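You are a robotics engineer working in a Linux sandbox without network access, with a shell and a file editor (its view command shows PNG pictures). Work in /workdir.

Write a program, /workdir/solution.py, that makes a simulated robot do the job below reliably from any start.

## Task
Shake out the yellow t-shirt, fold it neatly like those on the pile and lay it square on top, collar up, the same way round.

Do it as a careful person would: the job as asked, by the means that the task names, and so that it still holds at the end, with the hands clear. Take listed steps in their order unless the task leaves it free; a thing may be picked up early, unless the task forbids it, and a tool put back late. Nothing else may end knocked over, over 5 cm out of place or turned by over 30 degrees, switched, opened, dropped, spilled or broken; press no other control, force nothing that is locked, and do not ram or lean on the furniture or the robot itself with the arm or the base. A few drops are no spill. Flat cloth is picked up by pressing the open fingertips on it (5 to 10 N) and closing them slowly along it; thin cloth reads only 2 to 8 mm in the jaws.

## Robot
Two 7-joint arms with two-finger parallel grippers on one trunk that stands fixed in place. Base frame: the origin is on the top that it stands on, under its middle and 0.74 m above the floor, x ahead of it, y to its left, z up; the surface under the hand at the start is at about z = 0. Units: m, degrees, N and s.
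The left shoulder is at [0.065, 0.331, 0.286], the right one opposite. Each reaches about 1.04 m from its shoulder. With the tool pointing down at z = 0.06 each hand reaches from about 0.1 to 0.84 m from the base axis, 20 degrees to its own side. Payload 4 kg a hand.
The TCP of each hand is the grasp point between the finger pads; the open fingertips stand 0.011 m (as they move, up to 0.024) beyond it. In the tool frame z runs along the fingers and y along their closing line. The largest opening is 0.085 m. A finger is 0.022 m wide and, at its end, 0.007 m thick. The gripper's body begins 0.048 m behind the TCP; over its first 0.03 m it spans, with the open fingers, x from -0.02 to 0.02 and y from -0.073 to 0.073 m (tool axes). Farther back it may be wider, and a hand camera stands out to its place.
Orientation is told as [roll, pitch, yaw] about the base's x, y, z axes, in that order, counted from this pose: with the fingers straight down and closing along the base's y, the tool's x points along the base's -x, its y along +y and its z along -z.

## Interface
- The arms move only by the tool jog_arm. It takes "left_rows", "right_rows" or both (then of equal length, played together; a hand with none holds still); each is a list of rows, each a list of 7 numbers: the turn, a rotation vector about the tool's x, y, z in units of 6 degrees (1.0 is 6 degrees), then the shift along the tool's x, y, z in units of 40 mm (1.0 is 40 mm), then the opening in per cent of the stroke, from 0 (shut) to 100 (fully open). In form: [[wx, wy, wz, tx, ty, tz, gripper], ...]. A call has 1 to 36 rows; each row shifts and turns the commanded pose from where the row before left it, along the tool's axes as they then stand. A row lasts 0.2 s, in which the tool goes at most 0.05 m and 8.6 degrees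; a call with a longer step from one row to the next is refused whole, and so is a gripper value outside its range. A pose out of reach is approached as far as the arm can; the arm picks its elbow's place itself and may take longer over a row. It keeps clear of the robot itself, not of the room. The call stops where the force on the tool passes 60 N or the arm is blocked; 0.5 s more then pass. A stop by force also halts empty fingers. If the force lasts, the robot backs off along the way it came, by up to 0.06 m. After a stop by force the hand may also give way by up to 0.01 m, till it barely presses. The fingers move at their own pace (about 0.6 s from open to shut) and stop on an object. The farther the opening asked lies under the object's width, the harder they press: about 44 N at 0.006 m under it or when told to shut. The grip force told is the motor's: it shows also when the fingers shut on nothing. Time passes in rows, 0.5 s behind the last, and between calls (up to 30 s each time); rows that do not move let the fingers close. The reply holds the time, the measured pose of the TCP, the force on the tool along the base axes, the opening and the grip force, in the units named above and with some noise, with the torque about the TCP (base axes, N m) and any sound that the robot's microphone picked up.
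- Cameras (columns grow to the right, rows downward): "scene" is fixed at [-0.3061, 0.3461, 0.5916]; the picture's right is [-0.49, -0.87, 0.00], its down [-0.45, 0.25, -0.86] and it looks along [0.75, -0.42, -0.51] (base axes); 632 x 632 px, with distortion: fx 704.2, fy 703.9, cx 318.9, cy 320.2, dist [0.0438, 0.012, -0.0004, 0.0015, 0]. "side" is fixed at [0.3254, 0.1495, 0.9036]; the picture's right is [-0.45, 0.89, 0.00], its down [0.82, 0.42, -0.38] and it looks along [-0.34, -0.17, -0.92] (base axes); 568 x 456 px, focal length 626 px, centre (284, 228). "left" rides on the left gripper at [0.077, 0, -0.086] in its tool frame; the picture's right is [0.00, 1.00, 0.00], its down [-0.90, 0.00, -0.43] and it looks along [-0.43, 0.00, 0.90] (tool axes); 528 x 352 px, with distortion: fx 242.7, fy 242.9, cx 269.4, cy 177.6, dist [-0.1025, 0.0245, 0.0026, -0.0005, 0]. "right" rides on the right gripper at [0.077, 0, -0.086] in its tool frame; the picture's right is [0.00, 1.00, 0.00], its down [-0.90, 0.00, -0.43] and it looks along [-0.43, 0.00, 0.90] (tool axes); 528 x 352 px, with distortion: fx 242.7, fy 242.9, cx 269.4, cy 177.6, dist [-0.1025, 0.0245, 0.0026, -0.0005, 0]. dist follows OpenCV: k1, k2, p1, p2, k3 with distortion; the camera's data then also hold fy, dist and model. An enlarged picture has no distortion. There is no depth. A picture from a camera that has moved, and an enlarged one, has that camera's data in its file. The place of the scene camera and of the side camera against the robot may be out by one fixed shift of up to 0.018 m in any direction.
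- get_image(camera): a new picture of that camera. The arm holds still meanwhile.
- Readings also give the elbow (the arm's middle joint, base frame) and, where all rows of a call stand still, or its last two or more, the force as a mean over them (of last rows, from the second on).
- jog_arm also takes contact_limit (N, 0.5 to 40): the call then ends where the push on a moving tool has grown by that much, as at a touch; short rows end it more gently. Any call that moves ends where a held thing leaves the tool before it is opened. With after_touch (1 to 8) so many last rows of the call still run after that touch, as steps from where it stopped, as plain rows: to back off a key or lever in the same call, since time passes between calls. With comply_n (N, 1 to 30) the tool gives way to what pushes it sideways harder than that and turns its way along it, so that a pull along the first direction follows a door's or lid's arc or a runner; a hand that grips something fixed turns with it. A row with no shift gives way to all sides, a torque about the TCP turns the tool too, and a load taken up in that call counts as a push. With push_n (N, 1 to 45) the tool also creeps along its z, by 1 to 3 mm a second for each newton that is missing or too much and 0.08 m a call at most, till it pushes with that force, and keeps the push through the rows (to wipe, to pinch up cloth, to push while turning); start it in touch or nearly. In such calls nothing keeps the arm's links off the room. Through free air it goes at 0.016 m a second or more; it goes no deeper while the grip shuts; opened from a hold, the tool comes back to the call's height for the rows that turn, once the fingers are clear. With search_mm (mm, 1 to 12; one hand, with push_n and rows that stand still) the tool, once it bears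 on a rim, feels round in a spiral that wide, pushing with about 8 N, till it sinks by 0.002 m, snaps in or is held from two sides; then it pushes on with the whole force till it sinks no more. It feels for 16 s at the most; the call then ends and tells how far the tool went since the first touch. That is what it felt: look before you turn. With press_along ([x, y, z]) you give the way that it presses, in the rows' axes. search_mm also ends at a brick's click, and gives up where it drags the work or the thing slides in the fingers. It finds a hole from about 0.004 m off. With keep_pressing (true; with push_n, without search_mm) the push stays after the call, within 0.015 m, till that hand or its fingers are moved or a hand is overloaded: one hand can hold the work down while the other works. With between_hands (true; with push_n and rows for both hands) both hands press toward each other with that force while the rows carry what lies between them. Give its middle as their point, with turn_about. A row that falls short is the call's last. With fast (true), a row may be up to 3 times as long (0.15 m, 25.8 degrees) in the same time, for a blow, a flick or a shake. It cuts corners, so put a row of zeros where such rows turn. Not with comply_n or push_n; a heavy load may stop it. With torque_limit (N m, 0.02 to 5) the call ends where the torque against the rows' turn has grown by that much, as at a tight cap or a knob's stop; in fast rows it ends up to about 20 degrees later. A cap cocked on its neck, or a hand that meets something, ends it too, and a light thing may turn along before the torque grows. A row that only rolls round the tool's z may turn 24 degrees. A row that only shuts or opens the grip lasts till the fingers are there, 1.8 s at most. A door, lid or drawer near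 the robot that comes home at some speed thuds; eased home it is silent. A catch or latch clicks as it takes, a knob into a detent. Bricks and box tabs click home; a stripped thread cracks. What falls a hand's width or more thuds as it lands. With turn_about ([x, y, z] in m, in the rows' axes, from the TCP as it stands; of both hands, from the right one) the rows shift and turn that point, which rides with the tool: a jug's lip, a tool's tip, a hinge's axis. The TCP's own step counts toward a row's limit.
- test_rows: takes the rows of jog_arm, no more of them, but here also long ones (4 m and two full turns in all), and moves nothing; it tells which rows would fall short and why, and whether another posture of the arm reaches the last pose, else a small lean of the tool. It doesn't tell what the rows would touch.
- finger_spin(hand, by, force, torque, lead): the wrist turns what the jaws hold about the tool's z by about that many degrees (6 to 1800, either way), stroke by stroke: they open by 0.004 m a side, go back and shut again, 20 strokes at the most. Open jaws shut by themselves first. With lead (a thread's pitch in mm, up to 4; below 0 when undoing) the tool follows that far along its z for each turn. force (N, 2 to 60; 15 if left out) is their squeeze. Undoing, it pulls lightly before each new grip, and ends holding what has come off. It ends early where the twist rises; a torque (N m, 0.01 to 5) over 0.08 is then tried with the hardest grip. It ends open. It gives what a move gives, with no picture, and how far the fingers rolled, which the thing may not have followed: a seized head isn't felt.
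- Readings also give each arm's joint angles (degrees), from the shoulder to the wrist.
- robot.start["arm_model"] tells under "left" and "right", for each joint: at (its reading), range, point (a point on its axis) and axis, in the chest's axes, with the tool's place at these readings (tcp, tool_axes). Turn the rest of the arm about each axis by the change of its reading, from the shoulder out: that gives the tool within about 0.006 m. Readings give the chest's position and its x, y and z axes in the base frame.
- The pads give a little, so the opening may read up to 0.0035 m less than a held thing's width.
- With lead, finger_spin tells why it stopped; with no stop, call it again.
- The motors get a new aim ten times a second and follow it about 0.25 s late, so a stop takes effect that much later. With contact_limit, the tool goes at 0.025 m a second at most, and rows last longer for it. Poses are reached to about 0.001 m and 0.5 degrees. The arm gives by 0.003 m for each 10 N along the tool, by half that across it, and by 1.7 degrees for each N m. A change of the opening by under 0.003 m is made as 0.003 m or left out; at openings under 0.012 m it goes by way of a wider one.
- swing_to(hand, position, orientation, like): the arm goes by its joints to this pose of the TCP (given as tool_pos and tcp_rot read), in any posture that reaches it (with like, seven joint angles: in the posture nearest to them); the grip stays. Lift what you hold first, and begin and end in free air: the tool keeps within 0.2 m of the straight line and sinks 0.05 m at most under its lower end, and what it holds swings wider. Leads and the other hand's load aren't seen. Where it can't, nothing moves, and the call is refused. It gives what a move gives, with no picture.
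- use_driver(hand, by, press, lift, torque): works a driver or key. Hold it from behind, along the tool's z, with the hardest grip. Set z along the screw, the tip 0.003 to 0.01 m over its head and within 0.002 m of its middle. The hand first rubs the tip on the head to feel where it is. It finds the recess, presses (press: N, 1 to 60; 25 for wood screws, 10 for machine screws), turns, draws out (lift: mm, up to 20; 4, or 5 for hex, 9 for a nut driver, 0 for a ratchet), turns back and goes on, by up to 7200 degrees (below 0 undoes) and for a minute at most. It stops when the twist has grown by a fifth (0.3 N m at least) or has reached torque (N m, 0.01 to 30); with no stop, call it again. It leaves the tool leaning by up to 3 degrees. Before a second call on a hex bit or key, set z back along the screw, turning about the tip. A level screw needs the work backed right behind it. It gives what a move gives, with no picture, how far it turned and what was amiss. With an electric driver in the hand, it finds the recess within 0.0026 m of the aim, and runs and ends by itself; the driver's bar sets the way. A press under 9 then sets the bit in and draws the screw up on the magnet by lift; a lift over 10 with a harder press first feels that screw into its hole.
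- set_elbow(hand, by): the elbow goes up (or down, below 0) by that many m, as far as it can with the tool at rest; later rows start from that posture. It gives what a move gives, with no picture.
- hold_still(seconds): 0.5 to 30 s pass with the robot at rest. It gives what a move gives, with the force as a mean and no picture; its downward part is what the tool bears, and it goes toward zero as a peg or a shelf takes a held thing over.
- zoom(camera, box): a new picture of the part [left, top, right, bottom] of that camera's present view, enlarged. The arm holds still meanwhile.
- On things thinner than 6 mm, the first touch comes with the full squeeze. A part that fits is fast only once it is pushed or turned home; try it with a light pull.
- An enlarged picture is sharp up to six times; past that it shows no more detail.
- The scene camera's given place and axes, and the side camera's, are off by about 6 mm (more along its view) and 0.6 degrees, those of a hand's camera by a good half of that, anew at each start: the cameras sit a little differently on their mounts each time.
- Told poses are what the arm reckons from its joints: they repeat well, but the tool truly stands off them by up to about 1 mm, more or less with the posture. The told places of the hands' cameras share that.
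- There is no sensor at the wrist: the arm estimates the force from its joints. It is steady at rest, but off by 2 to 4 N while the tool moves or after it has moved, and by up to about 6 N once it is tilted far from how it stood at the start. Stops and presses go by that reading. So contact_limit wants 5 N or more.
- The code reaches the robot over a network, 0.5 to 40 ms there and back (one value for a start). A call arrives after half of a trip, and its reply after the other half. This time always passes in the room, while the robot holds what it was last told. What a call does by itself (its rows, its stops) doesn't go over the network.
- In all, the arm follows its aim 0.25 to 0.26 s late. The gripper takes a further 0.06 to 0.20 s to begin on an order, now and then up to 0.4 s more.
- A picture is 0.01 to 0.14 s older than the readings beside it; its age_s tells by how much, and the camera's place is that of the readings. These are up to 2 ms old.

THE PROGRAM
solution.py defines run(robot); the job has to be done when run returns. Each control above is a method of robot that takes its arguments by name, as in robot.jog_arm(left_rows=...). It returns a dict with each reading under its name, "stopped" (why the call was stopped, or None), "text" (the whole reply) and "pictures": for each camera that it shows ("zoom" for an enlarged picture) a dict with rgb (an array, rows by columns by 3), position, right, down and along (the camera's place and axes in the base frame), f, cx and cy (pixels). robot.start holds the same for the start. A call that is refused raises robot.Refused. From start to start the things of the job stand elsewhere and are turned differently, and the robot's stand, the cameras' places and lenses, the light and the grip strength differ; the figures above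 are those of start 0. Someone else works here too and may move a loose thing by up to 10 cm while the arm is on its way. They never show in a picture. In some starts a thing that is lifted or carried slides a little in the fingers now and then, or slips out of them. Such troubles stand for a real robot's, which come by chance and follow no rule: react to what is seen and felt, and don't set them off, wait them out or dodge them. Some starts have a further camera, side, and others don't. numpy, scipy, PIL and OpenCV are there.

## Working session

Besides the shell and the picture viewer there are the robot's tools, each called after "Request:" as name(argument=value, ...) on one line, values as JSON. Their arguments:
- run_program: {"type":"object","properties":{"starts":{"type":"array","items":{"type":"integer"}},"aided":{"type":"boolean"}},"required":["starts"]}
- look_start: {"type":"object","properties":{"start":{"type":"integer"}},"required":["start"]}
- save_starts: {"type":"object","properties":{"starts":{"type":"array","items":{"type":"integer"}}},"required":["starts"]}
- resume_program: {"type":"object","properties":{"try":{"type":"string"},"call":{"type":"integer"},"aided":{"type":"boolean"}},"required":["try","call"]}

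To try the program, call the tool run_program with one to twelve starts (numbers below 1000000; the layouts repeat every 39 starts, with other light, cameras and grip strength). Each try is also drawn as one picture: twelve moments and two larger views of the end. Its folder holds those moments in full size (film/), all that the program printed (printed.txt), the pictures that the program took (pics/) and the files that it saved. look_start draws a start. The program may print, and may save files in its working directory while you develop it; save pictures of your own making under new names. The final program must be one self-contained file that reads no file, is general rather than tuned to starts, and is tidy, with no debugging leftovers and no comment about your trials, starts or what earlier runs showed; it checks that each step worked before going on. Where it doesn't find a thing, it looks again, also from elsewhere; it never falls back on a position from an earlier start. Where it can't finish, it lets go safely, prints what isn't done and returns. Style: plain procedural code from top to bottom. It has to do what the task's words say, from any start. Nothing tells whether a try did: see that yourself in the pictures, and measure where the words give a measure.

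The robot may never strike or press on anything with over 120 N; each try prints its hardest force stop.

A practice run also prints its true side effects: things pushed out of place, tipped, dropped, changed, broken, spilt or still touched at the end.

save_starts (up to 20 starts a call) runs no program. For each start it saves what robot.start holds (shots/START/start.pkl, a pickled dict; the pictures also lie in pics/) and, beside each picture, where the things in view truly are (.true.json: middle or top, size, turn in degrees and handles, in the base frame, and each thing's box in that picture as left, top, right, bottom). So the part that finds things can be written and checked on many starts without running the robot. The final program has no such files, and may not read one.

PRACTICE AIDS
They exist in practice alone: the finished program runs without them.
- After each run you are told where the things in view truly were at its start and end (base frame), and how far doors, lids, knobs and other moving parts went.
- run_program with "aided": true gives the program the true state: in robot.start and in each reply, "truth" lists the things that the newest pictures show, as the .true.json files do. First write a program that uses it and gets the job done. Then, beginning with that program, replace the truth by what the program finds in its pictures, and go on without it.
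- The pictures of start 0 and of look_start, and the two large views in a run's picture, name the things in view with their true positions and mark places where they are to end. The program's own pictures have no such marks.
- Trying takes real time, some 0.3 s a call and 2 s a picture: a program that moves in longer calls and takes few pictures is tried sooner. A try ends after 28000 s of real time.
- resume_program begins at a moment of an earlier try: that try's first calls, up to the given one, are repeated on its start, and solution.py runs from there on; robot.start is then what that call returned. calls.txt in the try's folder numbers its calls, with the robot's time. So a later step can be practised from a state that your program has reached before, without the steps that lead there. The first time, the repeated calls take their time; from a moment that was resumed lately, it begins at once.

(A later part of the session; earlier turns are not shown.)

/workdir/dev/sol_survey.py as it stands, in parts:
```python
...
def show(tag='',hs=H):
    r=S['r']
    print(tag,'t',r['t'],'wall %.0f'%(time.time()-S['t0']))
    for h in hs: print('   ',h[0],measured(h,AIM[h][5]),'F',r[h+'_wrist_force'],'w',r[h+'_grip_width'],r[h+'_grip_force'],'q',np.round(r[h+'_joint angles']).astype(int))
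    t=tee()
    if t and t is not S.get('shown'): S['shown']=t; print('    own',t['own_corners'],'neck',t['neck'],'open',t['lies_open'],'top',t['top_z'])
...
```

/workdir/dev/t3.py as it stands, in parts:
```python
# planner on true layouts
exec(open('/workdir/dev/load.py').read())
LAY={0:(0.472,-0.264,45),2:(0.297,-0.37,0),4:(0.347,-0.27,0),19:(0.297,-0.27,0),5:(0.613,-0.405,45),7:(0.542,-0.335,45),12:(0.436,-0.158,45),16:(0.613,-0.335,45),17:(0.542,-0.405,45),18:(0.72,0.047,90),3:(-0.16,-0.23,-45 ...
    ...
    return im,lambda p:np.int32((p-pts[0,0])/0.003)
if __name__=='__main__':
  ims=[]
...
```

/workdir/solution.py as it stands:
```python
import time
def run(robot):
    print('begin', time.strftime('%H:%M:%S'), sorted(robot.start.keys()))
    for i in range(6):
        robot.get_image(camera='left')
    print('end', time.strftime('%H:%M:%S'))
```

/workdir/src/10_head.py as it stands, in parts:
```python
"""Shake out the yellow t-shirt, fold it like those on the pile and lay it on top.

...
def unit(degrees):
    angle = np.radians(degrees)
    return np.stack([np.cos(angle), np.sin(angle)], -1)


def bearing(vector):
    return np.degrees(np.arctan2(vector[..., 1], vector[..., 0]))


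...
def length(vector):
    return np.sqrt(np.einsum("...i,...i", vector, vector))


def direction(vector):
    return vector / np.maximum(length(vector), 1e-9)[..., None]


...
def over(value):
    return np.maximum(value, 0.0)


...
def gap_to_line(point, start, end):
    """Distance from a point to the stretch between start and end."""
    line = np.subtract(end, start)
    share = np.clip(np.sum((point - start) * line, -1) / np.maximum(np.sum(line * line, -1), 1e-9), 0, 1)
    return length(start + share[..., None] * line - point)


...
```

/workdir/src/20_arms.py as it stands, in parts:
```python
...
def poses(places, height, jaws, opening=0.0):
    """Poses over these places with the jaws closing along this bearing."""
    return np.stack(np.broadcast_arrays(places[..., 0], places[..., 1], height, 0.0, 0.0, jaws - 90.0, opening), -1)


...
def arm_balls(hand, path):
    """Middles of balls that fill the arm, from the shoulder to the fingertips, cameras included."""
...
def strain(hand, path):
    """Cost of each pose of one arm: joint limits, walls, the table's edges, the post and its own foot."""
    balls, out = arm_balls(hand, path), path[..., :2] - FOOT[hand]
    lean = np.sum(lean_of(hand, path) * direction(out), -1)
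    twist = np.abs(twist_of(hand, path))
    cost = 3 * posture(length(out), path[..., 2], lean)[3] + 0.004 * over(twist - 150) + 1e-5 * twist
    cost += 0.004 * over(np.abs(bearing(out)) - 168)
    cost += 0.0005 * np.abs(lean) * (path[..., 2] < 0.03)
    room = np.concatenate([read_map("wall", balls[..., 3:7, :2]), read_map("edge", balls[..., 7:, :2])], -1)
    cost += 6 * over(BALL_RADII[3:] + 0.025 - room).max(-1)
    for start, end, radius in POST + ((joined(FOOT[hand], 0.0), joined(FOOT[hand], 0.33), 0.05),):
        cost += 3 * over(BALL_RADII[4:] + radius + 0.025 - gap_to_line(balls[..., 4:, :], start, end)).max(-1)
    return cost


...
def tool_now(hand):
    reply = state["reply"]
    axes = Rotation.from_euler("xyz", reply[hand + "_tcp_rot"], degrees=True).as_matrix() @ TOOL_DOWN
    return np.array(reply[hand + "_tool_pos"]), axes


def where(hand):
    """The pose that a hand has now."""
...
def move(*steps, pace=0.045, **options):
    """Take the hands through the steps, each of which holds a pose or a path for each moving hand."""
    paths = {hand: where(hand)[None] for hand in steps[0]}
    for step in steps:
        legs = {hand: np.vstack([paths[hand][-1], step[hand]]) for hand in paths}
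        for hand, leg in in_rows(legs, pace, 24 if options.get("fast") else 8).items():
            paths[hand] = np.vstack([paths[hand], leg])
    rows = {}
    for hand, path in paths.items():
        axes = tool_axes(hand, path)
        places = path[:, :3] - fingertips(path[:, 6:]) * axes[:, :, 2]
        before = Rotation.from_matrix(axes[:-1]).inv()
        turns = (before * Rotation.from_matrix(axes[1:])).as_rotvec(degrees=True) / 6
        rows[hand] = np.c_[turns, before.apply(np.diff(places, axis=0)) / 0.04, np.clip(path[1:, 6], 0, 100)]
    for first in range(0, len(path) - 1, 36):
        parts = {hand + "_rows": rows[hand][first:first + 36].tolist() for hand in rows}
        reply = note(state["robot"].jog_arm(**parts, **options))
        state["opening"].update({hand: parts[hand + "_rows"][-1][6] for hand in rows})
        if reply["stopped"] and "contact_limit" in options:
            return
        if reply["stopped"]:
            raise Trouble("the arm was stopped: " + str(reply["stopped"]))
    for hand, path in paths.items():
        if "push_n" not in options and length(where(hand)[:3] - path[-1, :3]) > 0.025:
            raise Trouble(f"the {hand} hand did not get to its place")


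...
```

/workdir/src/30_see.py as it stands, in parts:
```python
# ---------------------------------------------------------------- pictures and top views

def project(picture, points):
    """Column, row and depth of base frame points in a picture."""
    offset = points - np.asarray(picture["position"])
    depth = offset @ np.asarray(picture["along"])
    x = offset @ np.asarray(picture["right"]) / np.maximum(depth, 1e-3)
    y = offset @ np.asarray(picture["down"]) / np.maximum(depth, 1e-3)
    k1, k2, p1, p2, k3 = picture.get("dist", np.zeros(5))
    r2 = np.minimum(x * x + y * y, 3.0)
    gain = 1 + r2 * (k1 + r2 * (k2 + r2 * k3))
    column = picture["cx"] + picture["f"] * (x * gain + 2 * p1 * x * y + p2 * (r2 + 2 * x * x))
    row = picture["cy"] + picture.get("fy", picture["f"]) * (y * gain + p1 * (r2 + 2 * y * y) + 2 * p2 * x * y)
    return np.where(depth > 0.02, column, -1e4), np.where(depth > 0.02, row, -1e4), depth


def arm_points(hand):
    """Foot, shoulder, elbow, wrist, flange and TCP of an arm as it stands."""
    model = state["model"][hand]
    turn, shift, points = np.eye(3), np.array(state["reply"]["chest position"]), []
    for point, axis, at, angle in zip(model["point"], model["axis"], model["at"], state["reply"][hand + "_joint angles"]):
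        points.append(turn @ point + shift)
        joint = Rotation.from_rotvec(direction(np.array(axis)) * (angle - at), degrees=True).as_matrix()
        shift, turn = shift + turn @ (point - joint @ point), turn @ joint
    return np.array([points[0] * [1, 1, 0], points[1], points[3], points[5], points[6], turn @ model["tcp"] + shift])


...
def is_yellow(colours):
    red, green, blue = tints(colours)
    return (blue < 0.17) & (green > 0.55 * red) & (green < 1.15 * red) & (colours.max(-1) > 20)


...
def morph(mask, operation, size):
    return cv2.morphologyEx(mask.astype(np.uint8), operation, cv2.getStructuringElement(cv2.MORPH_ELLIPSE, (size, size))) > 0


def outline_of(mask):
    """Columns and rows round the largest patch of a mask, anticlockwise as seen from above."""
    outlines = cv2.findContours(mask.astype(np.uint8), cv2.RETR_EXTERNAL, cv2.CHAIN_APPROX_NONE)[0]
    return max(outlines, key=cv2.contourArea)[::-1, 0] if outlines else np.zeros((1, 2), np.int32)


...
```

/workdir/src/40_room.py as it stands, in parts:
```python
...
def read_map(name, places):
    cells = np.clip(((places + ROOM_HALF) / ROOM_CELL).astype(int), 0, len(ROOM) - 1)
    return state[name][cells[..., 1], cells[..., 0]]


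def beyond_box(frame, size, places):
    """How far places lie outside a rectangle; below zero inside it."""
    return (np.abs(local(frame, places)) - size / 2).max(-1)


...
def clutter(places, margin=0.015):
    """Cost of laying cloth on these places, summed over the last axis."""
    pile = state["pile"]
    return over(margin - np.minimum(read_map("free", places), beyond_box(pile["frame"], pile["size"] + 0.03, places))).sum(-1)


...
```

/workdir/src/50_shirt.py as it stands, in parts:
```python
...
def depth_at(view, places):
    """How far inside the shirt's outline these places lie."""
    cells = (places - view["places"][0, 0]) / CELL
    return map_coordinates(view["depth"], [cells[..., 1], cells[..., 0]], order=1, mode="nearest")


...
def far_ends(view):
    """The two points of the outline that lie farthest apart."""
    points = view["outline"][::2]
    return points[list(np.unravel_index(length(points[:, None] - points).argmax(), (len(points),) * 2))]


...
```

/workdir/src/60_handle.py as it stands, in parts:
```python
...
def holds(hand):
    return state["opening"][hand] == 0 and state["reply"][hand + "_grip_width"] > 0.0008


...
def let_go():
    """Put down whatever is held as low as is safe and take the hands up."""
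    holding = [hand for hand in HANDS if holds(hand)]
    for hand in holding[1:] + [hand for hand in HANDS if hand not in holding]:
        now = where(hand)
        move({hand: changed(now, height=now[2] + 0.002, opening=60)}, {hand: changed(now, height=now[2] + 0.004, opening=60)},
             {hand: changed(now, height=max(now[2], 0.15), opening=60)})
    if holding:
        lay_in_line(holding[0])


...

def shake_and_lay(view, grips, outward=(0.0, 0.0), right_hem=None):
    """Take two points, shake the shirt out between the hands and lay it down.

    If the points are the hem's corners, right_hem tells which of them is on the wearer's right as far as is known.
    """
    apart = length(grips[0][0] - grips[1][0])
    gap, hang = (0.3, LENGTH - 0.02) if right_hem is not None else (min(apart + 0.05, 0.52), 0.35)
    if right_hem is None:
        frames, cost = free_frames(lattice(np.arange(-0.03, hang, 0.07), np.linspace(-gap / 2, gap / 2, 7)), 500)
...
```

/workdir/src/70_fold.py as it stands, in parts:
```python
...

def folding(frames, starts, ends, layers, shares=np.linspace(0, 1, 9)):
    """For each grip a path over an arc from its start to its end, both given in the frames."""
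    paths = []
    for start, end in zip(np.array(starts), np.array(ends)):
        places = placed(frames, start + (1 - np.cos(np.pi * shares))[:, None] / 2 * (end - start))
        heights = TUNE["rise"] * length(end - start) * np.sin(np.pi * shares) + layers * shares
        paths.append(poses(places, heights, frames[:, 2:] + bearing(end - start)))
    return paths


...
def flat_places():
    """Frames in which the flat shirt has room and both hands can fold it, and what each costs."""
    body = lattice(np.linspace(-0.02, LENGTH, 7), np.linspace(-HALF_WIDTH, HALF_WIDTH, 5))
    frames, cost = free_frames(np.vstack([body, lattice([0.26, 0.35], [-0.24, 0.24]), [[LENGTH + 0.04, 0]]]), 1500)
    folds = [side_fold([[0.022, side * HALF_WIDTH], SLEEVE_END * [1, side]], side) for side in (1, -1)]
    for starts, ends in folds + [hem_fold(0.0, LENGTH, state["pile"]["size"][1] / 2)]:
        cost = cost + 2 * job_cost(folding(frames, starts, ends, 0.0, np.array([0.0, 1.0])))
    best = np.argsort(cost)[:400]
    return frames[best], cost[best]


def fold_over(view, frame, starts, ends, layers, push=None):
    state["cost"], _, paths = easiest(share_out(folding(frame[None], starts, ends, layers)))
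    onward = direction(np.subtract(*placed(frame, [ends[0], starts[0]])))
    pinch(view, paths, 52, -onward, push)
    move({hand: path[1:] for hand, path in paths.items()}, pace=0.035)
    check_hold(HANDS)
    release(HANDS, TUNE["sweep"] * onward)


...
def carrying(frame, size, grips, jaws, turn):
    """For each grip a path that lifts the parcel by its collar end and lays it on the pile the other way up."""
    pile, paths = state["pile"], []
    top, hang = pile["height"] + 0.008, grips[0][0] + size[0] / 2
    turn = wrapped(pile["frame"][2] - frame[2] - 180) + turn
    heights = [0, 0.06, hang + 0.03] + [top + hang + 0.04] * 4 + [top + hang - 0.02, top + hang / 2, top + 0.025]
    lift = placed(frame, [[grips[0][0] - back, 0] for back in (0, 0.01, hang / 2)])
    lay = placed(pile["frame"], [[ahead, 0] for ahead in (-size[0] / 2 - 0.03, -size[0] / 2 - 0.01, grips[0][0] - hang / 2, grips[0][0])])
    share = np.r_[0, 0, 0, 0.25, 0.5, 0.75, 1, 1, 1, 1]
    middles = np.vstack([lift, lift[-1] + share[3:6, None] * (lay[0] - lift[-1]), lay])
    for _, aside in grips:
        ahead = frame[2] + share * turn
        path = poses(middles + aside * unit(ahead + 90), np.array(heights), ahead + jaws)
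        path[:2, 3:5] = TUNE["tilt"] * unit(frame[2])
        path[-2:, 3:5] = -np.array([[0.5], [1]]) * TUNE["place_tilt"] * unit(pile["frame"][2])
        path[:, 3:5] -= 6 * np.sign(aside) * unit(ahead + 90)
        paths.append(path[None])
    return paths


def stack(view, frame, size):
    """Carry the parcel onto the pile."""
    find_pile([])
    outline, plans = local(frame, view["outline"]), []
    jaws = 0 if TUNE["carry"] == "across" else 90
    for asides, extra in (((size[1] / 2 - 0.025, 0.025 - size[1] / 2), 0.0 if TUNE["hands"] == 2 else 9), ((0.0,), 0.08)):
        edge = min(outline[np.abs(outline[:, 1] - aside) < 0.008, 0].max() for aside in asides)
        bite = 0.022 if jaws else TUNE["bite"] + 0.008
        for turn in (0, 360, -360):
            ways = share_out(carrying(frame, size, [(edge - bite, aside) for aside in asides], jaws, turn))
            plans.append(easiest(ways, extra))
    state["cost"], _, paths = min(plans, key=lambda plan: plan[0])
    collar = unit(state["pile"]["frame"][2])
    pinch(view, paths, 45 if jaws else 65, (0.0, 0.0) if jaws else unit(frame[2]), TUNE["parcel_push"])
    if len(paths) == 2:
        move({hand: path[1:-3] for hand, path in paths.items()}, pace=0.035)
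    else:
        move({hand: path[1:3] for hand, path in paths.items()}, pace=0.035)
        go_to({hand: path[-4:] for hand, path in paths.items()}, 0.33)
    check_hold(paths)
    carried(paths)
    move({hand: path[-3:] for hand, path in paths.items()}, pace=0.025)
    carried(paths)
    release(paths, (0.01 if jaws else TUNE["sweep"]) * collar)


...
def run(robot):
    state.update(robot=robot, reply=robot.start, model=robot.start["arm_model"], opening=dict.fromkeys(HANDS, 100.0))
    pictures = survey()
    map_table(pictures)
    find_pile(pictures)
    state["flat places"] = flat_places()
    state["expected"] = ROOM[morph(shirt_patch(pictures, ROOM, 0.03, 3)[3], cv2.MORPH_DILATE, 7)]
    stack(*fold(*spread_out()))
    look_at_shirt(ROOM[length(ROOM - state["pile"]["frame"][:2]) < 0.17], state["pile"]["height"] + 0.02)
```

View /workdir/v/a.png

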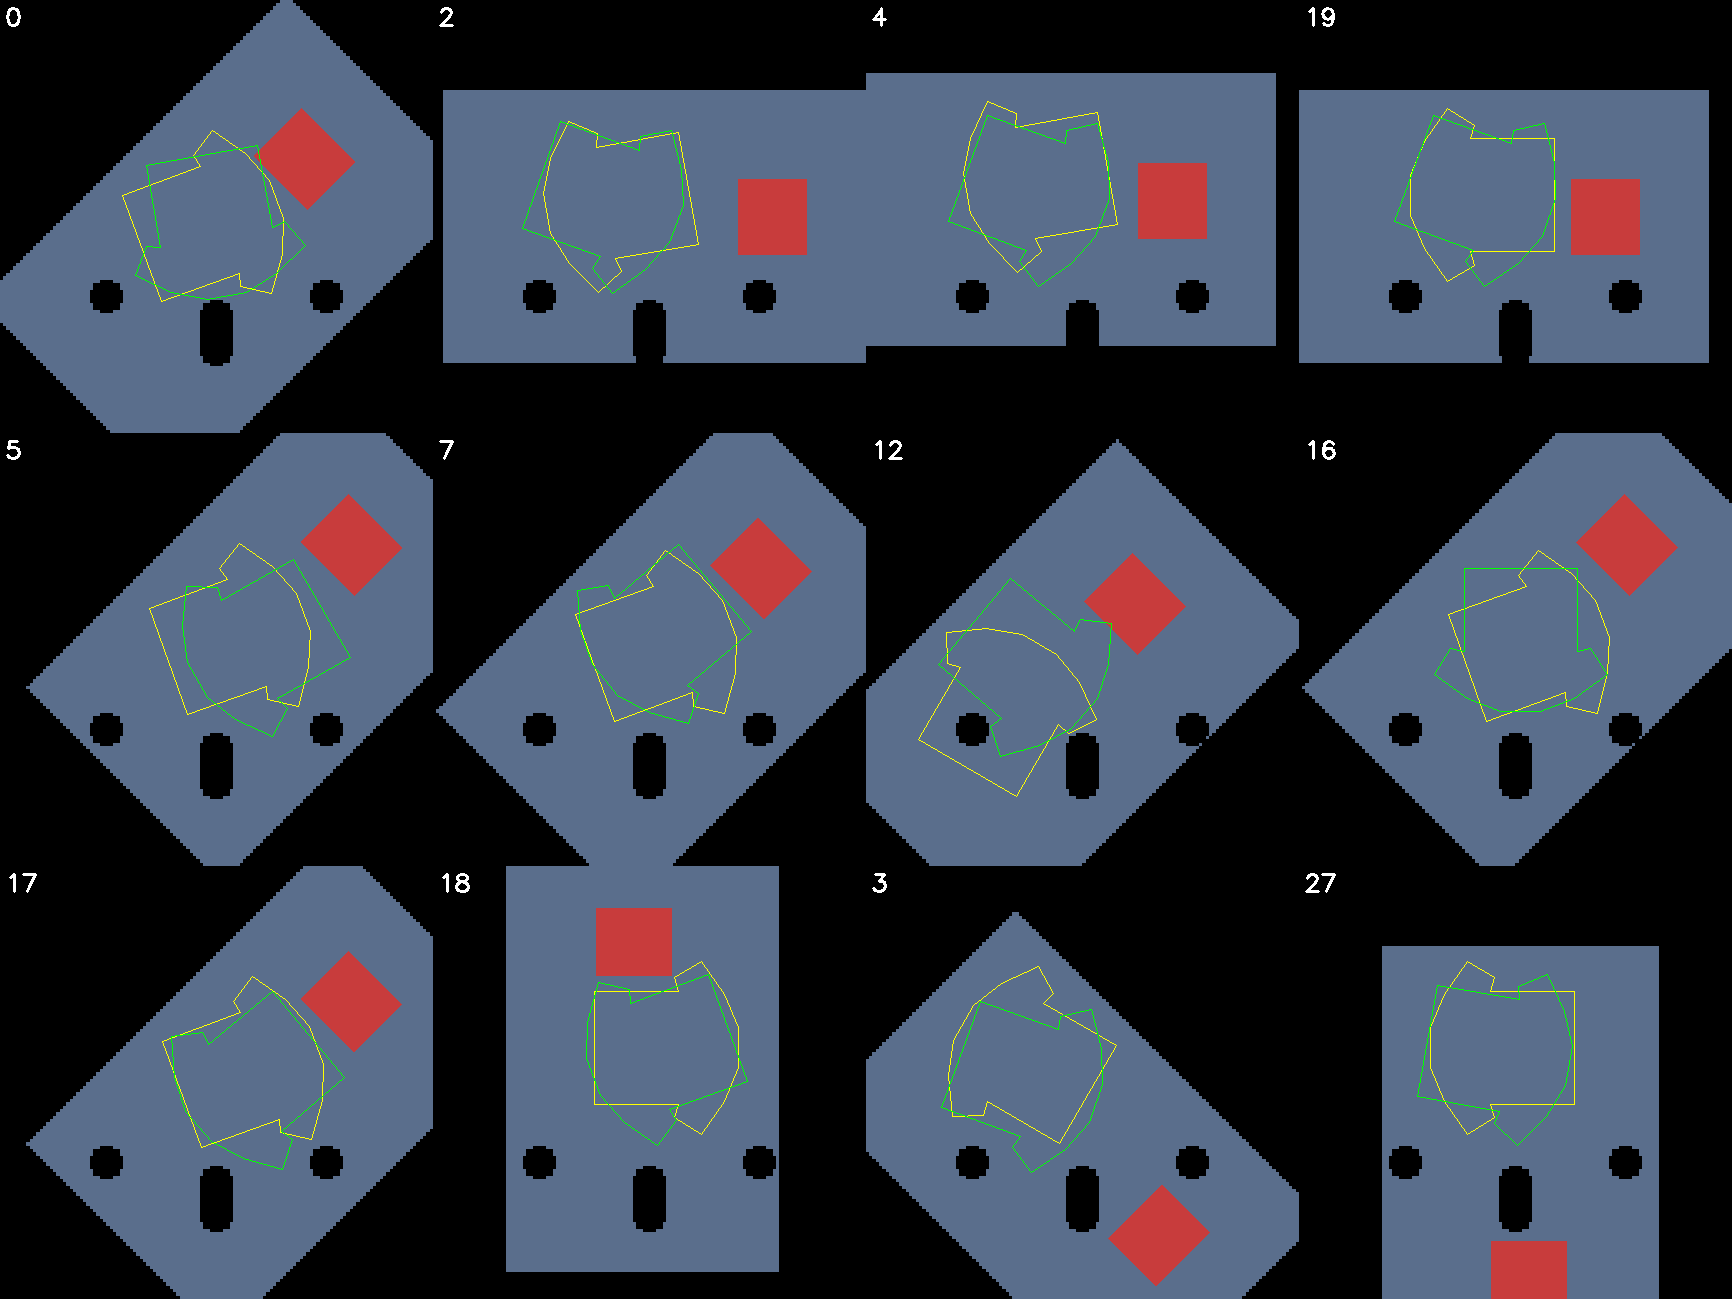

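```bash
cd /workdir && cat > dev/wrap.py <<'EOF'


# ================================================================ DEV ONLY
import os, pickle, time, traceback
np.set_printoptions(precision=3, suppress=True, linewidth=220)
START = int(os.getcwd().split("start")[-1])
LOG = open("log.txt", "w", buffering=1)
DEV = {"n": 0, "t0": time.time(), "calls": 0, "truth": {}, "zooms": []}
def log(*a): print("%5.0f %4.0f #%d" % (state["reply"]["t"], time.time() - DEV["t0"], DEV["calls"]), *a, file=LOG)
_print = print
def print(*a, **k):
    if "file" in k: return _print(*a, **k)
    log("PRINT", *a); _print(*a)
def tee(): return DEV["truth"].get("yellow t-shirt")
class Spy:
    def __init__(s, r):
        s.r = r; s.start = r.start; s.Refused = r.Refused; s.seen(r.start)
    def seen(s, rep):
        for t in rep.get("truth") or []: DEV["truth"][t["name"]] = t
    def __getattr__(s, name):
        def call(**k):
            try: rep = getattr(s.r, name)(**k)
            except s.Refused as e: log("REFUSED", name, e); raise
            DEV["calls"] += 1; s.seen(rep)
            if rep.get("stopped"): log("STOPPED", name, rep["stopped"], [(rep.get(h + "_tool_pos"), rep.get(h + "_wrist_force")) for h in HANDS])
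            elif "short" in rep.get("text", "") or "thud" in rep.get("text", ""): log("TEXT", rep["text"][:400].replace("\n", " | "))
            return rep
        return call
def hands_text(hs=HANDS):
    r = state["reply"]
    return " ".join("%s%s F%s w%.1f/%.0f e%.2f" % (h[0], where(h)[[0, 1, 2, 5]], r[h + "_wrist_force"], 1000 * r[h + "_grip_width"], r[h + "_grip_force"], length(arm_balls(h, where(h))[3] - r[h + "_elbow"])) for h in hs)
def after(name, f):
    g = globals()[name]
    def w(*a, **k):
        out = g(*a, **k); f(out, *a, **k); return out
    globals()[name] = w
def slim(ps): return [dict(p, open=np.uint8(np.minimum(p["open"], 255))) for p in ps]
def save_view(view, *a):
    DEV["n"] += 1; t = tee()
    pickle.dump(dict(pictures=slim(view["pictures"]), zooms=DEV["zooms"], middle=view["places"].mean((0, 1)), height=view["height"], truth=dict(DEV["truth"]), tag=DEV.get("tag"), call=DEV["calls"],
                     room={k: np.float32(state[k]) for k in ("edge", "wall", "free")}, pile=state["pile"], grip=state.get("last grip")), open("view%02d.pkl" % DEV["n"], "wb"))
    DEV["zooms"] = []
    log("VIEW", DEV["n"], DEV.get("tag"), len(view["pictures"]), "area %.3f" % (view["mask"].sum() * CELL ** 2), t and (np.array(t["own_corners"])[:, :2].tolist(), t["neck"], t["lies_open"], t["top_z"]))
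after("look_at_shirt", save_view)
def tagger(name):
    def f(out, *a, **k): DEV["tag"] = name; log("DONE", name, out if np.isscalar(out) else "", "cost %.3f" % state.get("cost", 0))
    after(name, f)
for _n in ("lay_in_line", "shake_and_lay", "fold_over", "stack"): tagger(_n)
after("pinch", lambda out, view, paths, *a, **k: log("pinched", hands_text(paths)))
after("stretch", lambda out: log("stretched %.3f" % out, hands_text()))
after("swing", lambda out, hand, pose: log("swung", hands_text([hand])))
after("take_heap", lambda out, view: log("heap", hands_text([out])))
after("find_pile", lambda out, *a: log("pile", state["pile"], DEV["truth"].get("folded red t-shirt")))
after("collar_marks", lambda out, *a: log("marks", out))
after("measure_pile", lambda out, ps, m: pickle.dump((slim(ps), m, dict(DEV["truth"]), np.float32(state["edge"])), open("pile%03d.pkl" % DEV["calls"], "wb")))
_check_hold = check_hold
def check_hold(hands):
    if not all(holds(h) for h in hands): log("NOT HELD", hands_text(hands))
    _check_hold(hands)
_release = release
def release(hands, *a, **k):
    log("release", hands_text(hands)); _release(hands, *a, **k)
_has_moved = has_moved
def has_moved(view, hand):
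    out = _has_moved(view, hand)
    if out: log("HAS MOVED")
    return out and DEV.get("trust_moved", False)
def carried(paths):
    log("carried", hands_text(paths))
    for c in list(paths) + ["scene"]: state["robot"].get_image(camera=c)
_run = run
def run(robot):
    state["reply"] = robot.start
    try: (globals().get("dev_run") or _run)(Spy(robot))
    except BaseException as e:
        log("CRASH", traceback.format_exc()); _print("CRASH", repr(e))
    log("END")
EOF
cat > dev/b1.py <<'EOF'
VAR = {2: dict(push=False, fast_lay=False, bite=0.03, hands=2, carry="across", tilt=0),
       4: dict(push=True, fast_lay=True, bite=0.03, hands=2, carry="across", tilt=10),
       8: dict(push=False, fast_lay=True, bite=0.036, hands=2, carry="along"),
       10: dict(push=True, fast_lay=False, bite=0.036, hands=1, carry="across", tilt=0),
       11: dict(push=False, fast_lay=False, bite=0.036, hands=1, carry="across", tilt=10, place_tilt=20),
       13: dict(push=True, fast_lay=True, bite=0.036, hands=1, carry="along"),
       22: dict(push=False, fast_lay=True, bite=0.03, hands=1, carry="across", tilt=0, place_tilt=20),
       24: dict(push=True, fast_lay=False, bite=0.03, hands=2, carry="across", tilt=0, place_tilt=20),
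       5: dict(push=False, fast_lay=False, bite=0.024, hands=2, carry="across", tilt=10, place_tilt=20),
       16: dict(push=True, fast_lay=True, bite=0.024, hands=2, carry="along"),
       17: dict(push=False, fast_lay=True, bite=0.03, hands=1, carry="across", tilt=10),
       7: dict(push=True, fast_lay=False, bite=0.03, hands=2, carry="across", tilt=0)}
TUNE.update(VAR.get(START % 39, {}))
if TUNE["fast_lay"]: TUNE["drag"] = 0.05
def own(): return np.array(tee()["own_corners"])[:, :2]
def find_hem(view):
    h = own()[:2]
    fill = [view["mask"][length(view["places"] - c) < 0.04].mean() for c in h]
    log("hem?", length(h[0] - h[1]), fill, depth_at(view, h))
    if length(h[0] - h[1]) > 0.23 and max(fill) < 0.45 and depth_at(view, h).max() < 0.015:
        return h, 0
def apex_pair(view):
    ends, outline, h = far_ends(view), view["outline"], own()[:2]
    apex = outline[gap_to_line(outline, *ends).argmax()]
    end = min(ends, key=lambda e: length(h - e).min() + (length(e - apex) < 0.18))
    return apex, end
def fit_flat(view):
    h, neck = own()[:2], np.array(tee()["neck"])[:2]; DEV["flat"] = DEV.get("flat", 0) + 1
    log("flat?", length(h[0] - h[1]), length(neck - h.mean(0)))
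    if length(h[0] - h[1]) > 0.28 and length(neck - h.mean(0)) > (0.38 if DEV["flat"] < 2 else 0.33):
        return np.r_[h.mean(0), bearing(neck - h.mean(0))]
    if DEV["flat"] > 2: raise SystemError("not flat")
_snap = snap
def snap(hand):
    p = _snap(hand)
    if DEV.get("tag") and where(hand)[2] > 0.3 and "expected" in state:
        m = morph(is_yellow(p["rgb"]) & (p["open"] > 0), cv2.MORPH_OPEN, 5); o = outline_of(m)
        if len(o) > 100:
            z = state["robot"].zoom(camera=hand, box=[int(v) for v in (*np.maximum(o.min(0) - 10, 0), *np.minimum(o.max(0) + 10, [527, 351]))])["pictures"]["zoom"]
            DEV["zooms"].append(z)
    return p
_look = look_at_shirt
def look_at_shirt(*a):
    if DEV["n"] > 11: raise SystemError("too long")
    v = _look(*a)
    if DEV.get("tag") in ("fold_over", "stack"): state["robot"].get_image(camera="scene")
    return v
EOF
cat > dev/mock.py <<'EOF'
# kinematic mock with a crude renderer and scripted cloth: catches crashes and reach errors without the simulator
import sys,os,pickle,json,time,numpy as np,cv2
sys.path.insert(0,'/workdir/dev'); import kin
from scipy.spatial.transform import Rotation as Rot
PILES={3:(-0.16,-0.23,-45),9:(-0.16,-0.5,-45),27:(-0.28,-0.04,-90),23:(0.97,0.047,90),30:(0.87,0.047,90),28:(0.613,-0.335,45)}
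SHAPE=np.array([[0,.17],[.25,.17],[.24,.21],[.32,.26],[.39,.16],[.43,.06],[.43,-.06],[.39,-.16],[.32,-.26],[.24,-.21],[.25,-.17],[0,-.17]])
class Robot:
    class Refused(Exception): pass
    def __init__(s,st,g):
        s.G=g; s.start=pickle.load(open(f'/workdir/shots/{st}/start.pkl','rb')); s.M=s.start['arm_model']; s.t=0; s.awake=0
        T={t['name']:t for c in ('left','right','scene') for t in json.load(open(f'/workdir/shots/{st}/pics/000_{c}.true.json'))['things']}
        r=T.get('folded red t-shirt'); s.P=np.array(PILES.get(st) or (*r['centre'][:2],r['yaw']+90),float)
        c=np.array(T['yellow t-shirt']['centre'][:2]); s.poly=c+0.1*g['unit'](np.arange(0,360,30)); s.own=np.tile(c,(4,1)); s.neck=c; s.z=0.02
        s.q={h:np.array(s.start[h+'_joint angles']) for h in s.M}; s.g={h:0.085 for h in s.M}
        s.c={h:kin.fk(s.M[h],s.q[h])[:2] for h in s.M}; s.rays={}; s.cam={h:s.start['pictures'][h] for h in s.M}
        s.start=dict(s.rep(),arm_model=s.M,pictures={h:s.render(h) for h in s.M})
    def render(s,h):
        G=s.G; p=dict(s.cam[h]); c,R=s.c[h]; a=np.arctan2(.43,.9); C=np.array([[0,1,0],[-np.cos(a),0,-np.sin(a)],[-np.sin(a),0,np.cos(a)]])@R.T
        p.update(position=c+R@[0.077,0,-0.086],right=C[0],down=C[1],along=C[2])
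        if h not in s.rays:
            uv=np.float32(np.indices((352,528))[::-1].reshape(2,-1).T); K=np.array([[p['f'],0,p['cx']],[0,p['fy'],p['cy']],[0,0,1]])
            s.rays[h]=np.c_[cv2.undistortPoints(uv[:,None],K,np.array(p['dist']))[:,0],np.ones(len(uv))]
        d=s.rays[h]@C; d[:,2]=np.minimum(d[:,2],-1e-3)
        hit=lambda z:p['position'][:2]+d[:,:2]*((z-p['position'][2])/d[:,2])[:,None]
        L=G['local'](s.P,hit(0)); im=np.tile(np.uint8([110,65,35]),(len(d),1)); im[L[:,0]>0.4]=(150,130,105)
        im[(L[:,0]<0.386)&(L[:,0]>-0.44)&(L[:,1]<0.99)&(L[:,1]>-0.31)]=(80,100,125)
        L=G['local'](s.P,hit(0.055)); m=(np.abs(L[:,0])<0.114)&(np.abs(L[:,1])<0.102); im[m]=(150,60,50); im[m&(np.abs(np.hypot(L[:,0]-0.105,L[:,1])-0.055)<0.003)]=(135,54,45)
        M=cv2.fillPoly(np.zeros((1300,1300),np.uint8),[np.int32((s.poly+1.3)/0.002)],1); k=np.clip((hit(s.z)+1.3)/0.002,0,1299).astype(int); im[M[k[:,1],k[:,0]]>0]=(190,135,35)
        p['rgb']=im.reshape(352,528,3); return p
    def truth(s): return [dict(name='yellow t-shirt',own_corners=np.c_[s.own,np.zeros(4)].round(3).tolist(),neck=[*s.neck.round(3),0],lies_open=0,top_z=0)]
    def rep(s):
        r={'t':round(s.t,1),'text':'','stopped':None,'chest position':[0,0,0.2858],'truth':s.truth()}
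        for h in s.M:
            p,R,pts,_=kin.fk(s.M[h],s.q[h]); r[h+'_tool_pos']=p.tolist(); r[h+'_tcp_rot']=Rot.from_matrix(R@kin.R0).as_euler('xyz',degrees=True).tolist()
            r[h+'_joint angles']=s.q[h].tolist(); r[h+'_grip_width']=max(s.g[h],0.004); r[h+'_elbow']=pts[3].tolist(); r[h+'_wrist_force']=0; r[h+'_grip_force']=0
        return r
    def jog_arm(s,left_rows=None,right_rows=None,fast=False,**kw):
        R_={h:r for h,r in (('left',left_rows),('right',right_rows)) if r is not None}; n=len(next(iter(R_.values()))); assert 1<=n<=36 and all(len(r)==n for r in R_.values()); stop=None; said=set()
        if 'contact_limit' in kw: n=1; stop='touch'; R_={h:[[*(0.3*np.array(r[0][:6])),r[0][6]]] for h,r in R_.items()}
        for i in range(n):
            for h,rows in R_.items():
                p,R=s.c[h]; w=np.array(rows[i]); k=3 if fast else 1
                assert np.linalg.norm(w[:3])*6<=8.6*k and np.linalg.norm(w[3:6])*0.04<=0.05*k and 0<=w[6]<=100,w
                p=p+R@w[3:6]*0.04; R=R@Rot.from_rotvec(w[:3]*6,degrees=True).as_matrix(); q=s.q[h].copy(); q[[2,4]]*=0.85
                s.q[h],e=kin.ik(s.M[h],q,p,R); s.g[h]=w[6]*0.00085; s.c[h]=(p,R)
                if e>0.004 and h not in said: print('MOCK short',s.t,h,p.round(2),s.q[h].round()); said.add(h)
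            G=s.G; A={}
            for h in s.M:
                p,R,pts,_=kin.fk(s.M[h],s.q[h]); A[h]=np.vstack([np.linspace(pts[1],pts[3],5),np.linspace(pts[3],pts[5],4),np.linspace(pts[5],p-0.08*R[:,2],4),p+R@[0.07,0,-0.086],p+R@[0.06,0,-0.17]])
                wall=0.40-G['local'](s.P,A[h][3:,:2])[:,0].max()-0.045; post=G['gap_to_line'](A[h],np.array([-0.035,0,0.1]),np.array([-0.15,0,0.85])).min()-0.07
                if min(wall,post)<0.015 and 'w' not in said: print('MOCK wall/post',s.t,h,round(wall,3),round(post,3),p.round(2)); said.add('w')
            gap=np.linalg.norm(A['left'][:,None]-A['right'],axis=-1).min()-0.095
            if gap<0.02 and 'a' not in said: print('MOCK arms',s.t,round(gap,3),s.c['left'][0].round(2),s.c['right'][0].round(2)); said.add('a')
        if 'push_n' in kw:
            for h in R_:
                p,R=s.c[h]; p=p-[0,0,0.009]; s.c[h]=(p,R); s.q[h]=kin.ik(s.M[h],s.q[h],p,R)[0]
        s.t+=0.5+0.2*n
        if min(s.g.values())==0: s.awake+=0.5+0.2*n
        return dict(s.rep(),stopped=stop)
    def swing_to(s,hand,position,orientation,like):
        R=Rot.from_euler('xyz',orientation,degrees=True).as_matrix()@kin.R0
        s.q[hand],e=kin.ik(s.M[hand],like,np.array(position),R); s.c[hand]=(np.array(position),R); s.t+=5
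        if e>0.004 or np.abs(s.q[hand]-like).max()>15: print('MOCK swing',hand,position,e,s.q[hand].round(),np.round(like))
        return s.rep()
    def get_image(s,camera): return {'pictures':{camera:s.render(camera if camera in s.M else 'left')},'truth':s.truth()}
    def zoom(s,camera,box): p=s.render(camera); return {'pictures':{'zoom':p}}
    def hold_still(s,seconds): return s.rep()
def script(g,R):
    placed,st=g['placed'],g['state']; rel=g['release']; S={'n':0}
    def release(hands,onward,*a,**k):
        import inspect; names=[f.function for f in inspect.stack()]; P=np.array([g['where'](h)[:2] for h in hands]); fr=np.r_[P.mean(0),g['bearing'](-np.array(onward))]; R.z=0.004
        if 'lay_in_line' in names:
            R.poly=placed(fr,[[-.02,0],[.2,.06],[.48,0],[.2,-.06]]); R.own=np.tile(placed(fr,[[.2,0]]),(4,1))
        elif 'shake_and_lay' in names and g['length'](P[0]-P[1])>0.36:
            R.poly=placed(fr,[[-.01,.25],[.06,.17],[.32,.17],[.32,-.17],[.06,-.17],[-.01,-.25]]); R.own=placed(fr,[[.32,.17],[.32,-.17],[0,-.25],[0,.25]])
        elif 'shake_and_lay' in names:
            S['f']=fr=np.r_[placed(fr,[[-0.03,0]])[0],fr[2]]; R.poly=placed(fr,SHAPE); R.own=placed(fr,[[0,-.17],[0,.17],[.32,.26],[.32,-.26]]); R.neck=placed(fr,[[.43,0]])[0]; S['n']=0
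        elif 'fold_over' in names:
            L=g['local'](S['f'],R.poly); S['n']+=1; mid=g['local'](S['f'],P.mean(0)+np.array(onward)*-9)
            if S['n']<3: L[:,1]=np.minimum(L[:,1],.103) if mid[1]>0 else np.maximum(L[:,1],-.103)
            else: L[:,0]=np.maximum(L[:,0],.2)
            R.poly=placed(S['f'],L)
        else:
            R.poly=placed(fr,[[-.04,.1],[.19,.1],[.19,-.1],[-.04,-.1]]); R.z=0.075; print('placed',len(hands),'hands',g['local'](R.P,R.poly).round(3).tolist())
        rel(hands,onward,*a,**k)
    g['release']=release
if __name__=='__main__':
  src=open('/workdir/solution.py').read()
  for st in map(int,sys.argv[1:]):
    os.makedirs(f'/tmp/mock_start{st}',exist_ok=True); os.chdir(f'/tmp/mock_start{st}'); t=time.time(); print('== start',st)
    g={}; exec(compile(src,'/workdir/solution.py','exec'),g); R=Robot(st,g); script(g,R); g['run'](R); print('sim time',round(R.t),'holding',round(R.awake),'real',round(time.time()-t))
EOF
cat src/*.py dev/wrap.py dev/b1.py > solution.py && python3 dev/mock.py 2 && cut -c1-230 /tmp/mock_start2/log.txt
```

```text
== start 2
MOCK arms 177.8 0.019 [0.26 0.24 0.04] [0.43 0.24 0.04]
placed 1 hands [[0.115, -0.1], [-0.115, -0.1], [-0.115, 0.1], [0.115, 0.1]]
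sim time 207 holding 83 real 12
    5    0 #1 swung l[ 0.272  0.152  0.43  19.999] F0 w85.0/0 e0.01
   10    0 #3 swung l[  0.272   0.152   0.43  139.999] F0 w85.0/0 e0.01
   15    0 #5 swung l[  0.272   0.152   0.43  259.999] F0 w85.0/0 e0.01
   20    0 #7 swung r[  0.272  -0.152   0.43  -20.   ] F0 w85.0/0 e0.01
   25    0 #9 swung r[   0.272   -0.152    0.43  -140.   ] F0 w85.0/0 e0.01
   30    0 #11 swung r[   0.272   -0.152    0.43  -260.   ] F0 w85.0/0 e0.01
   32    1 #14 marks [ 0.056 -0.     0.    -0.   ]
   32    1 #14 pile {'frame': array([ 0.297, -0.37 ,  0.   ]), 'size': array([0.226, 0.202]), 'height': np.float64(0.055000000000000014)} None
   33    3 #16 VIEW 1 None 1 area 0.032 ([[0.389, 0.078], [0.389, 0.078], [0.389, 0.078], [0.389, 0.078]], [np.float64(0.389), np.float64(0.078), 0], 0, 0)
   38    3 #18 heap r[   0.388    0.078    0.039 -135.   ] F0 w4.0/0 e0.02
   49    3 #22 release r[   0.245    0.105    0.03  -140.   ] F0 w4.0/0 e0.02
   51    3 #23 DONE lay_in_line  cost 0.000
   53    4 #26 VIEW 2 lay_in_line 1 area 0.030 ([[0.374, -0.048], [0.374, -0.048], [0.374, -0.048], [0.374, -0.048]], [np.float64(0.389), np.float64(0.078), 0], 0, 0)
   59    4 #29 pinched r[   0.534   -0.241   -0.    -233.622] F0 w4.0/0 e0.01
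   70    4 #33 release r[   0.245    0.105    0.03  -140.   ] F0 w4.0/0 e0.02
   72    4 #34 DONE lay_in_line  cost 0.000
   75    5 #37 VIEW 3 lay_in_line 1 area 0.030 ([[0.374, -0.048], [0.374, -0.048], [0.374, -0.048], [0.374, -0.048]], [np.float64(0.389), np.float64(0.078), 0], 0, 0)
   75    5 #37 hem? 0.0 [np.float64(1.0), np.float64(1.0)] [0.057 0.057]
   82    6 #40 pinched l[  0.251   0.1    -0.001 126.142] F0 w4.0/0 e0.02 r[  0.534  -0.241  -0.001 -53.627] F0 w4.0/0 e0.01
   85    6 #42 STOPPED jog_arm touch [([0.369538243298474, 0.2629725639132122, 0.47398517046643485], 0), ([0.3698872521290869, -0.1729232048636633, 0.4739858793462979], 0)]
   86    6 #42 stretched 0.424 l[ 0.37   0.263  0.45  86.479] F0 w4.0/0 e0.00 r[  0.37   -0.173   0.45  -93.288] F0 w4.0/0 e0.01
   93    6 #46 release l[ 0.545  0.257  0.012 86.48 ] F0 w4.0/0 e0.01 r[  0.545  -0.167   0.012 -93.287] F0 w4.0/0 e0.00
   95    6 #47 DONE shake_and_lay 0.42389236881630726 cost 0.017
  105    7 #56 VIEW 4 shake_and_lay 3 area 0.118 ([[0.225, -0.125], [0.225, 0.215], [0.545, 0.295], [0.545, -0.205]], [np.float64(0.389), np.float64(0.078), 0], 0, 0)
  105    7 #56 hem? 0.33999999999999997 [np.float64(0.24921135646687698), np.float64(0.24842271293375395)] [-0.003 -0.003]
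  113    7 #59 pinched l[ 0.255  0.197 -0.001 89.999] F0 w4.0/0 e0.00 r[   0.255   -0.107   -0.001 -269.999] F0 w4.0/0 e0.00
  116    7 #61 STOPPED jog_arm touch [([0.19687624294185446, 0.0733906552935153, 0.5337115099628543], 0), ([0.48573782856636005, 0.06462330041610334, 0.5327248129075536], 0)]
  117    7 #61 stretched 0.281 l[  0.198   0.07    0.51  179.999] F0 w4.0/0 e0.00 r[   0.492    0.07     0.51  -180.001] F0 w4.0/0 e0.01
  125    7 #65 release l[  0.204  -0.135   0.012 180.001] F0 w4.0/0 e0.02 r[   0.486   -0.135    0.012 -180.   ] F0 w4.0/0 e0.01
  127    7 #66 DONE shake_and_lay 0.28106991593344893 cost 0.046
  137    8 #78 VIEW 5 shake_and_lay 4 area 0.157 ([[0.515, -0.165], [0.175, -0.165], [0.085, 0.155], [0.605, 0.155]], [np.float64(0.345), np.float64(0.265), 0], 0, 0)
  137    8 #78 flat? 0.34 0.43000000000000005
  143    8 #81 pinched l[ 0.118  0.157 -0.    90.002] F0 w4.0/0 e0.04 r[  0.206  -0.143  -0.001 -90.   ] F0 w4.0/0 e0.01
  146    8 #82 release l[ 0.37   0.156  0.014 90.   ] F0 w4.0/0 e0.02 r[  0.282  -0.143   0.014 -89.999] F0 w4.0/0 e0.01
  148    8 #83 DONE fold_over  cost 0.018
  152    9 #89 VIEW 6 fold_over 2 area 0.121 ([[0.515, -0.165], [0.175, -0.165], [0.085, 0.155], [0.605, 0.155]], [np.float64(0.345), np.float64(0.265), 0], 0, 0)
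  158    9 #93 pinched l[ 0.572  0.151 -0.    90.   ] F0 w4.0/0 e0.01 r[  0.484  -0.143  -0.    -90.   ] F0 w4.0/0 e0.01
  160    9 #94 release l[ 0.32   0.151  0.014 90.   ] F0 w4.0/0 e0.01 r[  0.408  -0.143   0.014 -90.   ] F0 w4.0/0 e0.01
  162    9 #95 DONE fold_over  cost 0.012
  165   10 #98 VIEW 7 fold_over 1 area 0.085 ([[0.515, -0.165], [0.175, -0.165], [0.085, 0.155], [0.605, 0.155]], [np.float64(0.345), np.float64(0.265), 0], 0, 0)
  174   10 #103 pinched l[ 0.262 -0.134  0.     0.004] F0 w4.0/0 e0.01 r[   0.426   -0.134    0.    -179.997] F0 w4.0/0 e0.00
  178   10 #104 release l[0.262 0.207 0.022 0.   ] F0 w4.0/0 e0.00 r[   0.426    0.207    0.022 -179.999] F0 w4.0/0 e0.00
  180   10 #105 DONE fold_over  cost 0.103
  183   10 #108 VIEW 8 fold_over 1 area 0.044 ([[0.515, -0.165], [0.175, -0.165], [0.085, 0.155], [0.605, 0.155]], [np.float64(0.345), np.float64(0.265), 0], 0, 0)
  185   11 #112 marks [ 0.057 -0.     0.    -0.   ]
  185   11 #112 pile {'frame': array([ 0.297, -0.37 ,  0.   ]), 'size': array([0.226, 0.202]), 'height': np.float64(0.055000000000000014)} None
  193   11 #116 pinched r[   0.345    0.224    0.    -180.   ] F0 w4.0/0 e0.01
  200   11 #118 carried r[  0.154  -0.37    0.291 -90.   ] F0 w4.0/0 e0.14
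  203   11 #121 carried r[  0.372  -0.37    0.088 -90.   ] F0 w4.0/0 e0.02
  203   11 #123 release r[  0.372  -0.37    0.088 -90.   ] F0 w4.0/0 e0.02
  205   11 #124 DONE stack  cost 0.100
  207   11 #127 VIEW 9 stack 1 area 0.046 ([[0.515, -0.165], [0.175, -0.165], [0.085, 0.155], [0.605, 0.155]], [np.float64(0.345), np.float64(0.265), 0], 0, 0)
  207   11 #128 END
```

```bash
cd /workdir && python3 - <<'EOF'
s=open('src/70_fold.py').read()
s=s.replace('''        paths.append(poses(places, heights, frames[:, 2:] + bearing(end - start)))
    return paths
''','''        paths.append(poses(places, heights, frames[:, 2:] + bearing(end - start)))
    return leaning_apart(paths)
''').replace('''def folding(''','''def leaning_apart(paths):
    """Tilt two hands that work close together so that their wrists stand farther apart than their fingers."""
    apart = paths[0][..., :2] - paths[-1][..., :2]
    for path, sign in zip(paths, (-1, 1)):
        path[..., 3:5] += sign * 7 * direction(apart) * (length(apart) < 0.22)[..., None]
    return paths


def folding(''').replace('''        path[:, 3:5] -= 6 * np.sign(aside) * unit(ahead + 90)
        paths.append(path[None])
    return paths''','''        paths.append(path[None])
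    return leaning_apart(paths)''').replace("((0.0,), 0.08))","((0.0,), 0.2))").replace("np.linspace(-0.02, LENGTH, 7), np.linspace(-HALF_WIDTH, HALF_WIDTH, 5)","np.linspace(-0.02, LENGTH, 8), np.linspace(-HALF_WIDTH, HALF_WIDTH, 6)")
open('src/70_fold.py','w').write(s)
s=open('src/40_room.py').read()
s=s.replace("    return over(margin - np.minimum(read_map(\"free\", places), beyond_box(pile[\"frame\"], pile[\"size\"] + 0.03, places))).sum(-1)","    room = np.minimum(read_map(\"free\", places), beyond_box(pile[\"frame\"], pile[\"size\"] + 0.03, places))\n    return (over(margin - room) + 5 * over(-room)).sum(-1)")
open('src/40_room.py','w').write(s)
EOF
cat src/*.py dev/wrap.py dev/b1.py > solution.py && (python3 dev/mock.py 2 4 8 10 11 13 > /tmp/m1 & python3 dev/mock.py 22 24 5 16 17 7 > /tmp/m2; wait; cat /tmp/m1 /tmp/m2 | cut -c1-200); for s in 2 4 8 10 11 13 22 24 5 16 17 7; do echo $s $(grep -o "cost [0-9.]*" /tmp/mock_start$s/log.txt | cut -c6- | tail -6) $(grep -c swung /tmp/mock_start$s/log.txt); done
```

```text
== start 2
MOCK arms 134.30000000000004 0.017 [0.2  0.19 0.21] [ 0.12 -0.04  0.22]
placed 1 hands [[0.115, -0.1], [-0.115, -0.1], [-0.115, 0.1], [0.115, 0.1]]
sim time 210 holding 84 real 18
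== start 4
placed 1 hands [[0.115, -0.1], [-0.115, -0.1], [-0.115, 0.1], [0.115, 0.1]]
sim time 201 holding 79 real 18
== start 8
MOCK arms 107.10000000000004 0.015 [0.21 0.34 0.25] [0.21 0.09 0.25]
MOCK arms 180.20000000000005 0.016 [0.45 0.2  0.11] [0.28 0.23 0.11]
MOCK arms 182.30000000000004 0.018 [0.45 0.2  0.15] [0.28 0.23 0.15]
MOCK arms 201.60000000000002 0.014 [ 0.2  -0.32  0.25] [ 0.2  -0.47  0.44]
placed 1 hands [[0.131, -0.1], [-0.099, -0.1], [-0.099, 0.1], [0.131, 0.1]]
sim time 213 holding 78 real 20
== start 10
MOCK arms 135.8 0.02 [0.21 0.18 0.22] [ 0.13 -0.04  0.23]
placed 1 hands [[0.109, -0.1], [-0.121, -0.1], [-0.121, 0.1], [0.109, 0.1]]
sim time 213 holding 84 real 18
== start 11
placed 1 hands [[0.109, -0.1], [-0.121, -0.1], [-0.121, 0.1], [0.109, 0.1]]
sim time 199 holding 82 real 17
== start 13
MOCK arms 64.7 0.014 [ 0.57 -0.16  0.23] [ 0.27 -0.12  0.43]
MOCK arms 66.4 0.017 [ 0.57 -0.16  0.27] [ 0.27 -0.12  0.43]
placed 1 hands [[0.132, -0.1], [-0.098, -0.1], [-0.098, 0.1], [0.132, 0.1]]
sim time 205 holding 80 real 14
== start 22
placed 1 hands [[0.115, -0.1], [-0.115, -0.1], [-0.115, 0.1], [0.115, 0.1]]
sim time 207 holding 81 real 18
== start 24
placed 1 hands [[0.115, -0.1], [-0.115, -0.1], [-0.115, 0.1], [0.115, 0.1]]
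sim time 217 holding 85 real 19
== start 5
MOCK arms 99.5 0.016 [-0.   -0.18  0.1 ] [ 0.33 -0.46  0.1 ]
MOCK arms 101.6 0.018 [-0.   -0.18  0.15] [ 0.33 -0.46  0.15]
MOCK arms 124.19999999999999 0.017 [0.3  0.03 0.21] [ 0.45 -0.17  0.21]
placed 1 hands [[0.121, -0.1], [-0.109, -0.1], [-0.109, 0.1], [0.121, 0.1]]
sim time 219 holding 84 real 18
== start 16
MOCK arms 49.400000000000006 0.006 [ 0.01 -0.19  0.09] [ 0.62 -0.33  0.43]
MOCK arms 51.50000000000001 0.003 [ 0.01 -0.19  0.15] [ 0.62 -0.33  0.43]
MOCK arms 104.50000000000001 0.018 [ 0.19 -0.01  0.2 ] [ 0.25 -0.23  0.2 ]
MOCK arms 111.80000000000001 0.017 [0.23 0.01 0.21] [ 0.34 -0.21  0.21]
placed 1 hands [[0.132, -0.1], [-0.098, -0.1], [-0.098, 0.1], [0.132, 0.1]]
sim time 220 holding 78 real 20
== start 17
placed 1 hands [[0.115, -0.1], [-0.115, -0.1], [-0.115, 0.1], [0.115, 0.1]]
sim time 201 holding 79 real 19
== start 7
MOCK arms 112.1 0.018 [0.32 0.04 0.23] [ 0.23 -0.17  0.22]
MOCK wall/post 176.1999999999999 left 0.16 0.013 [-0.01  0.14  0.26]
placed 1 hands [[0.115, -0.1], [-0.115, -0.1], [-0.115, 0.1], [0.115, 0.1]]
sim time 219 holding 83 real 15
2 0.016 0.062 0.020 0.011 0.136 0.223 6
4 0.006 0.063 0.007 0.006 0.121 0.203 6
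8 0.013 0.120 0.026 0.011 0.088 0.206 6
10 0.016 0.061 0.020 0.011 0.134 0.234 6
11 0.009 0.060 0.018 0.012 0.098 0.211 6
13 0.009 0.060 0.018 0.012 0.098 0.207 6
22 0.017 0.060 0.026 0.011 0.128 0.206 6
24 0.014 0.055 0.015 0.010 0.065 0.206 6
5 0.010 0.048 0.006 0.008 0.108 0.209 7
16 0.009 0.072 0.011 0.023 0.122 0.205 6
17 0.026 0.118 0.006 0.007 0.088 0.209 6
7 0.021 0.123 0.013 0.035 0.086 0.202 6
```

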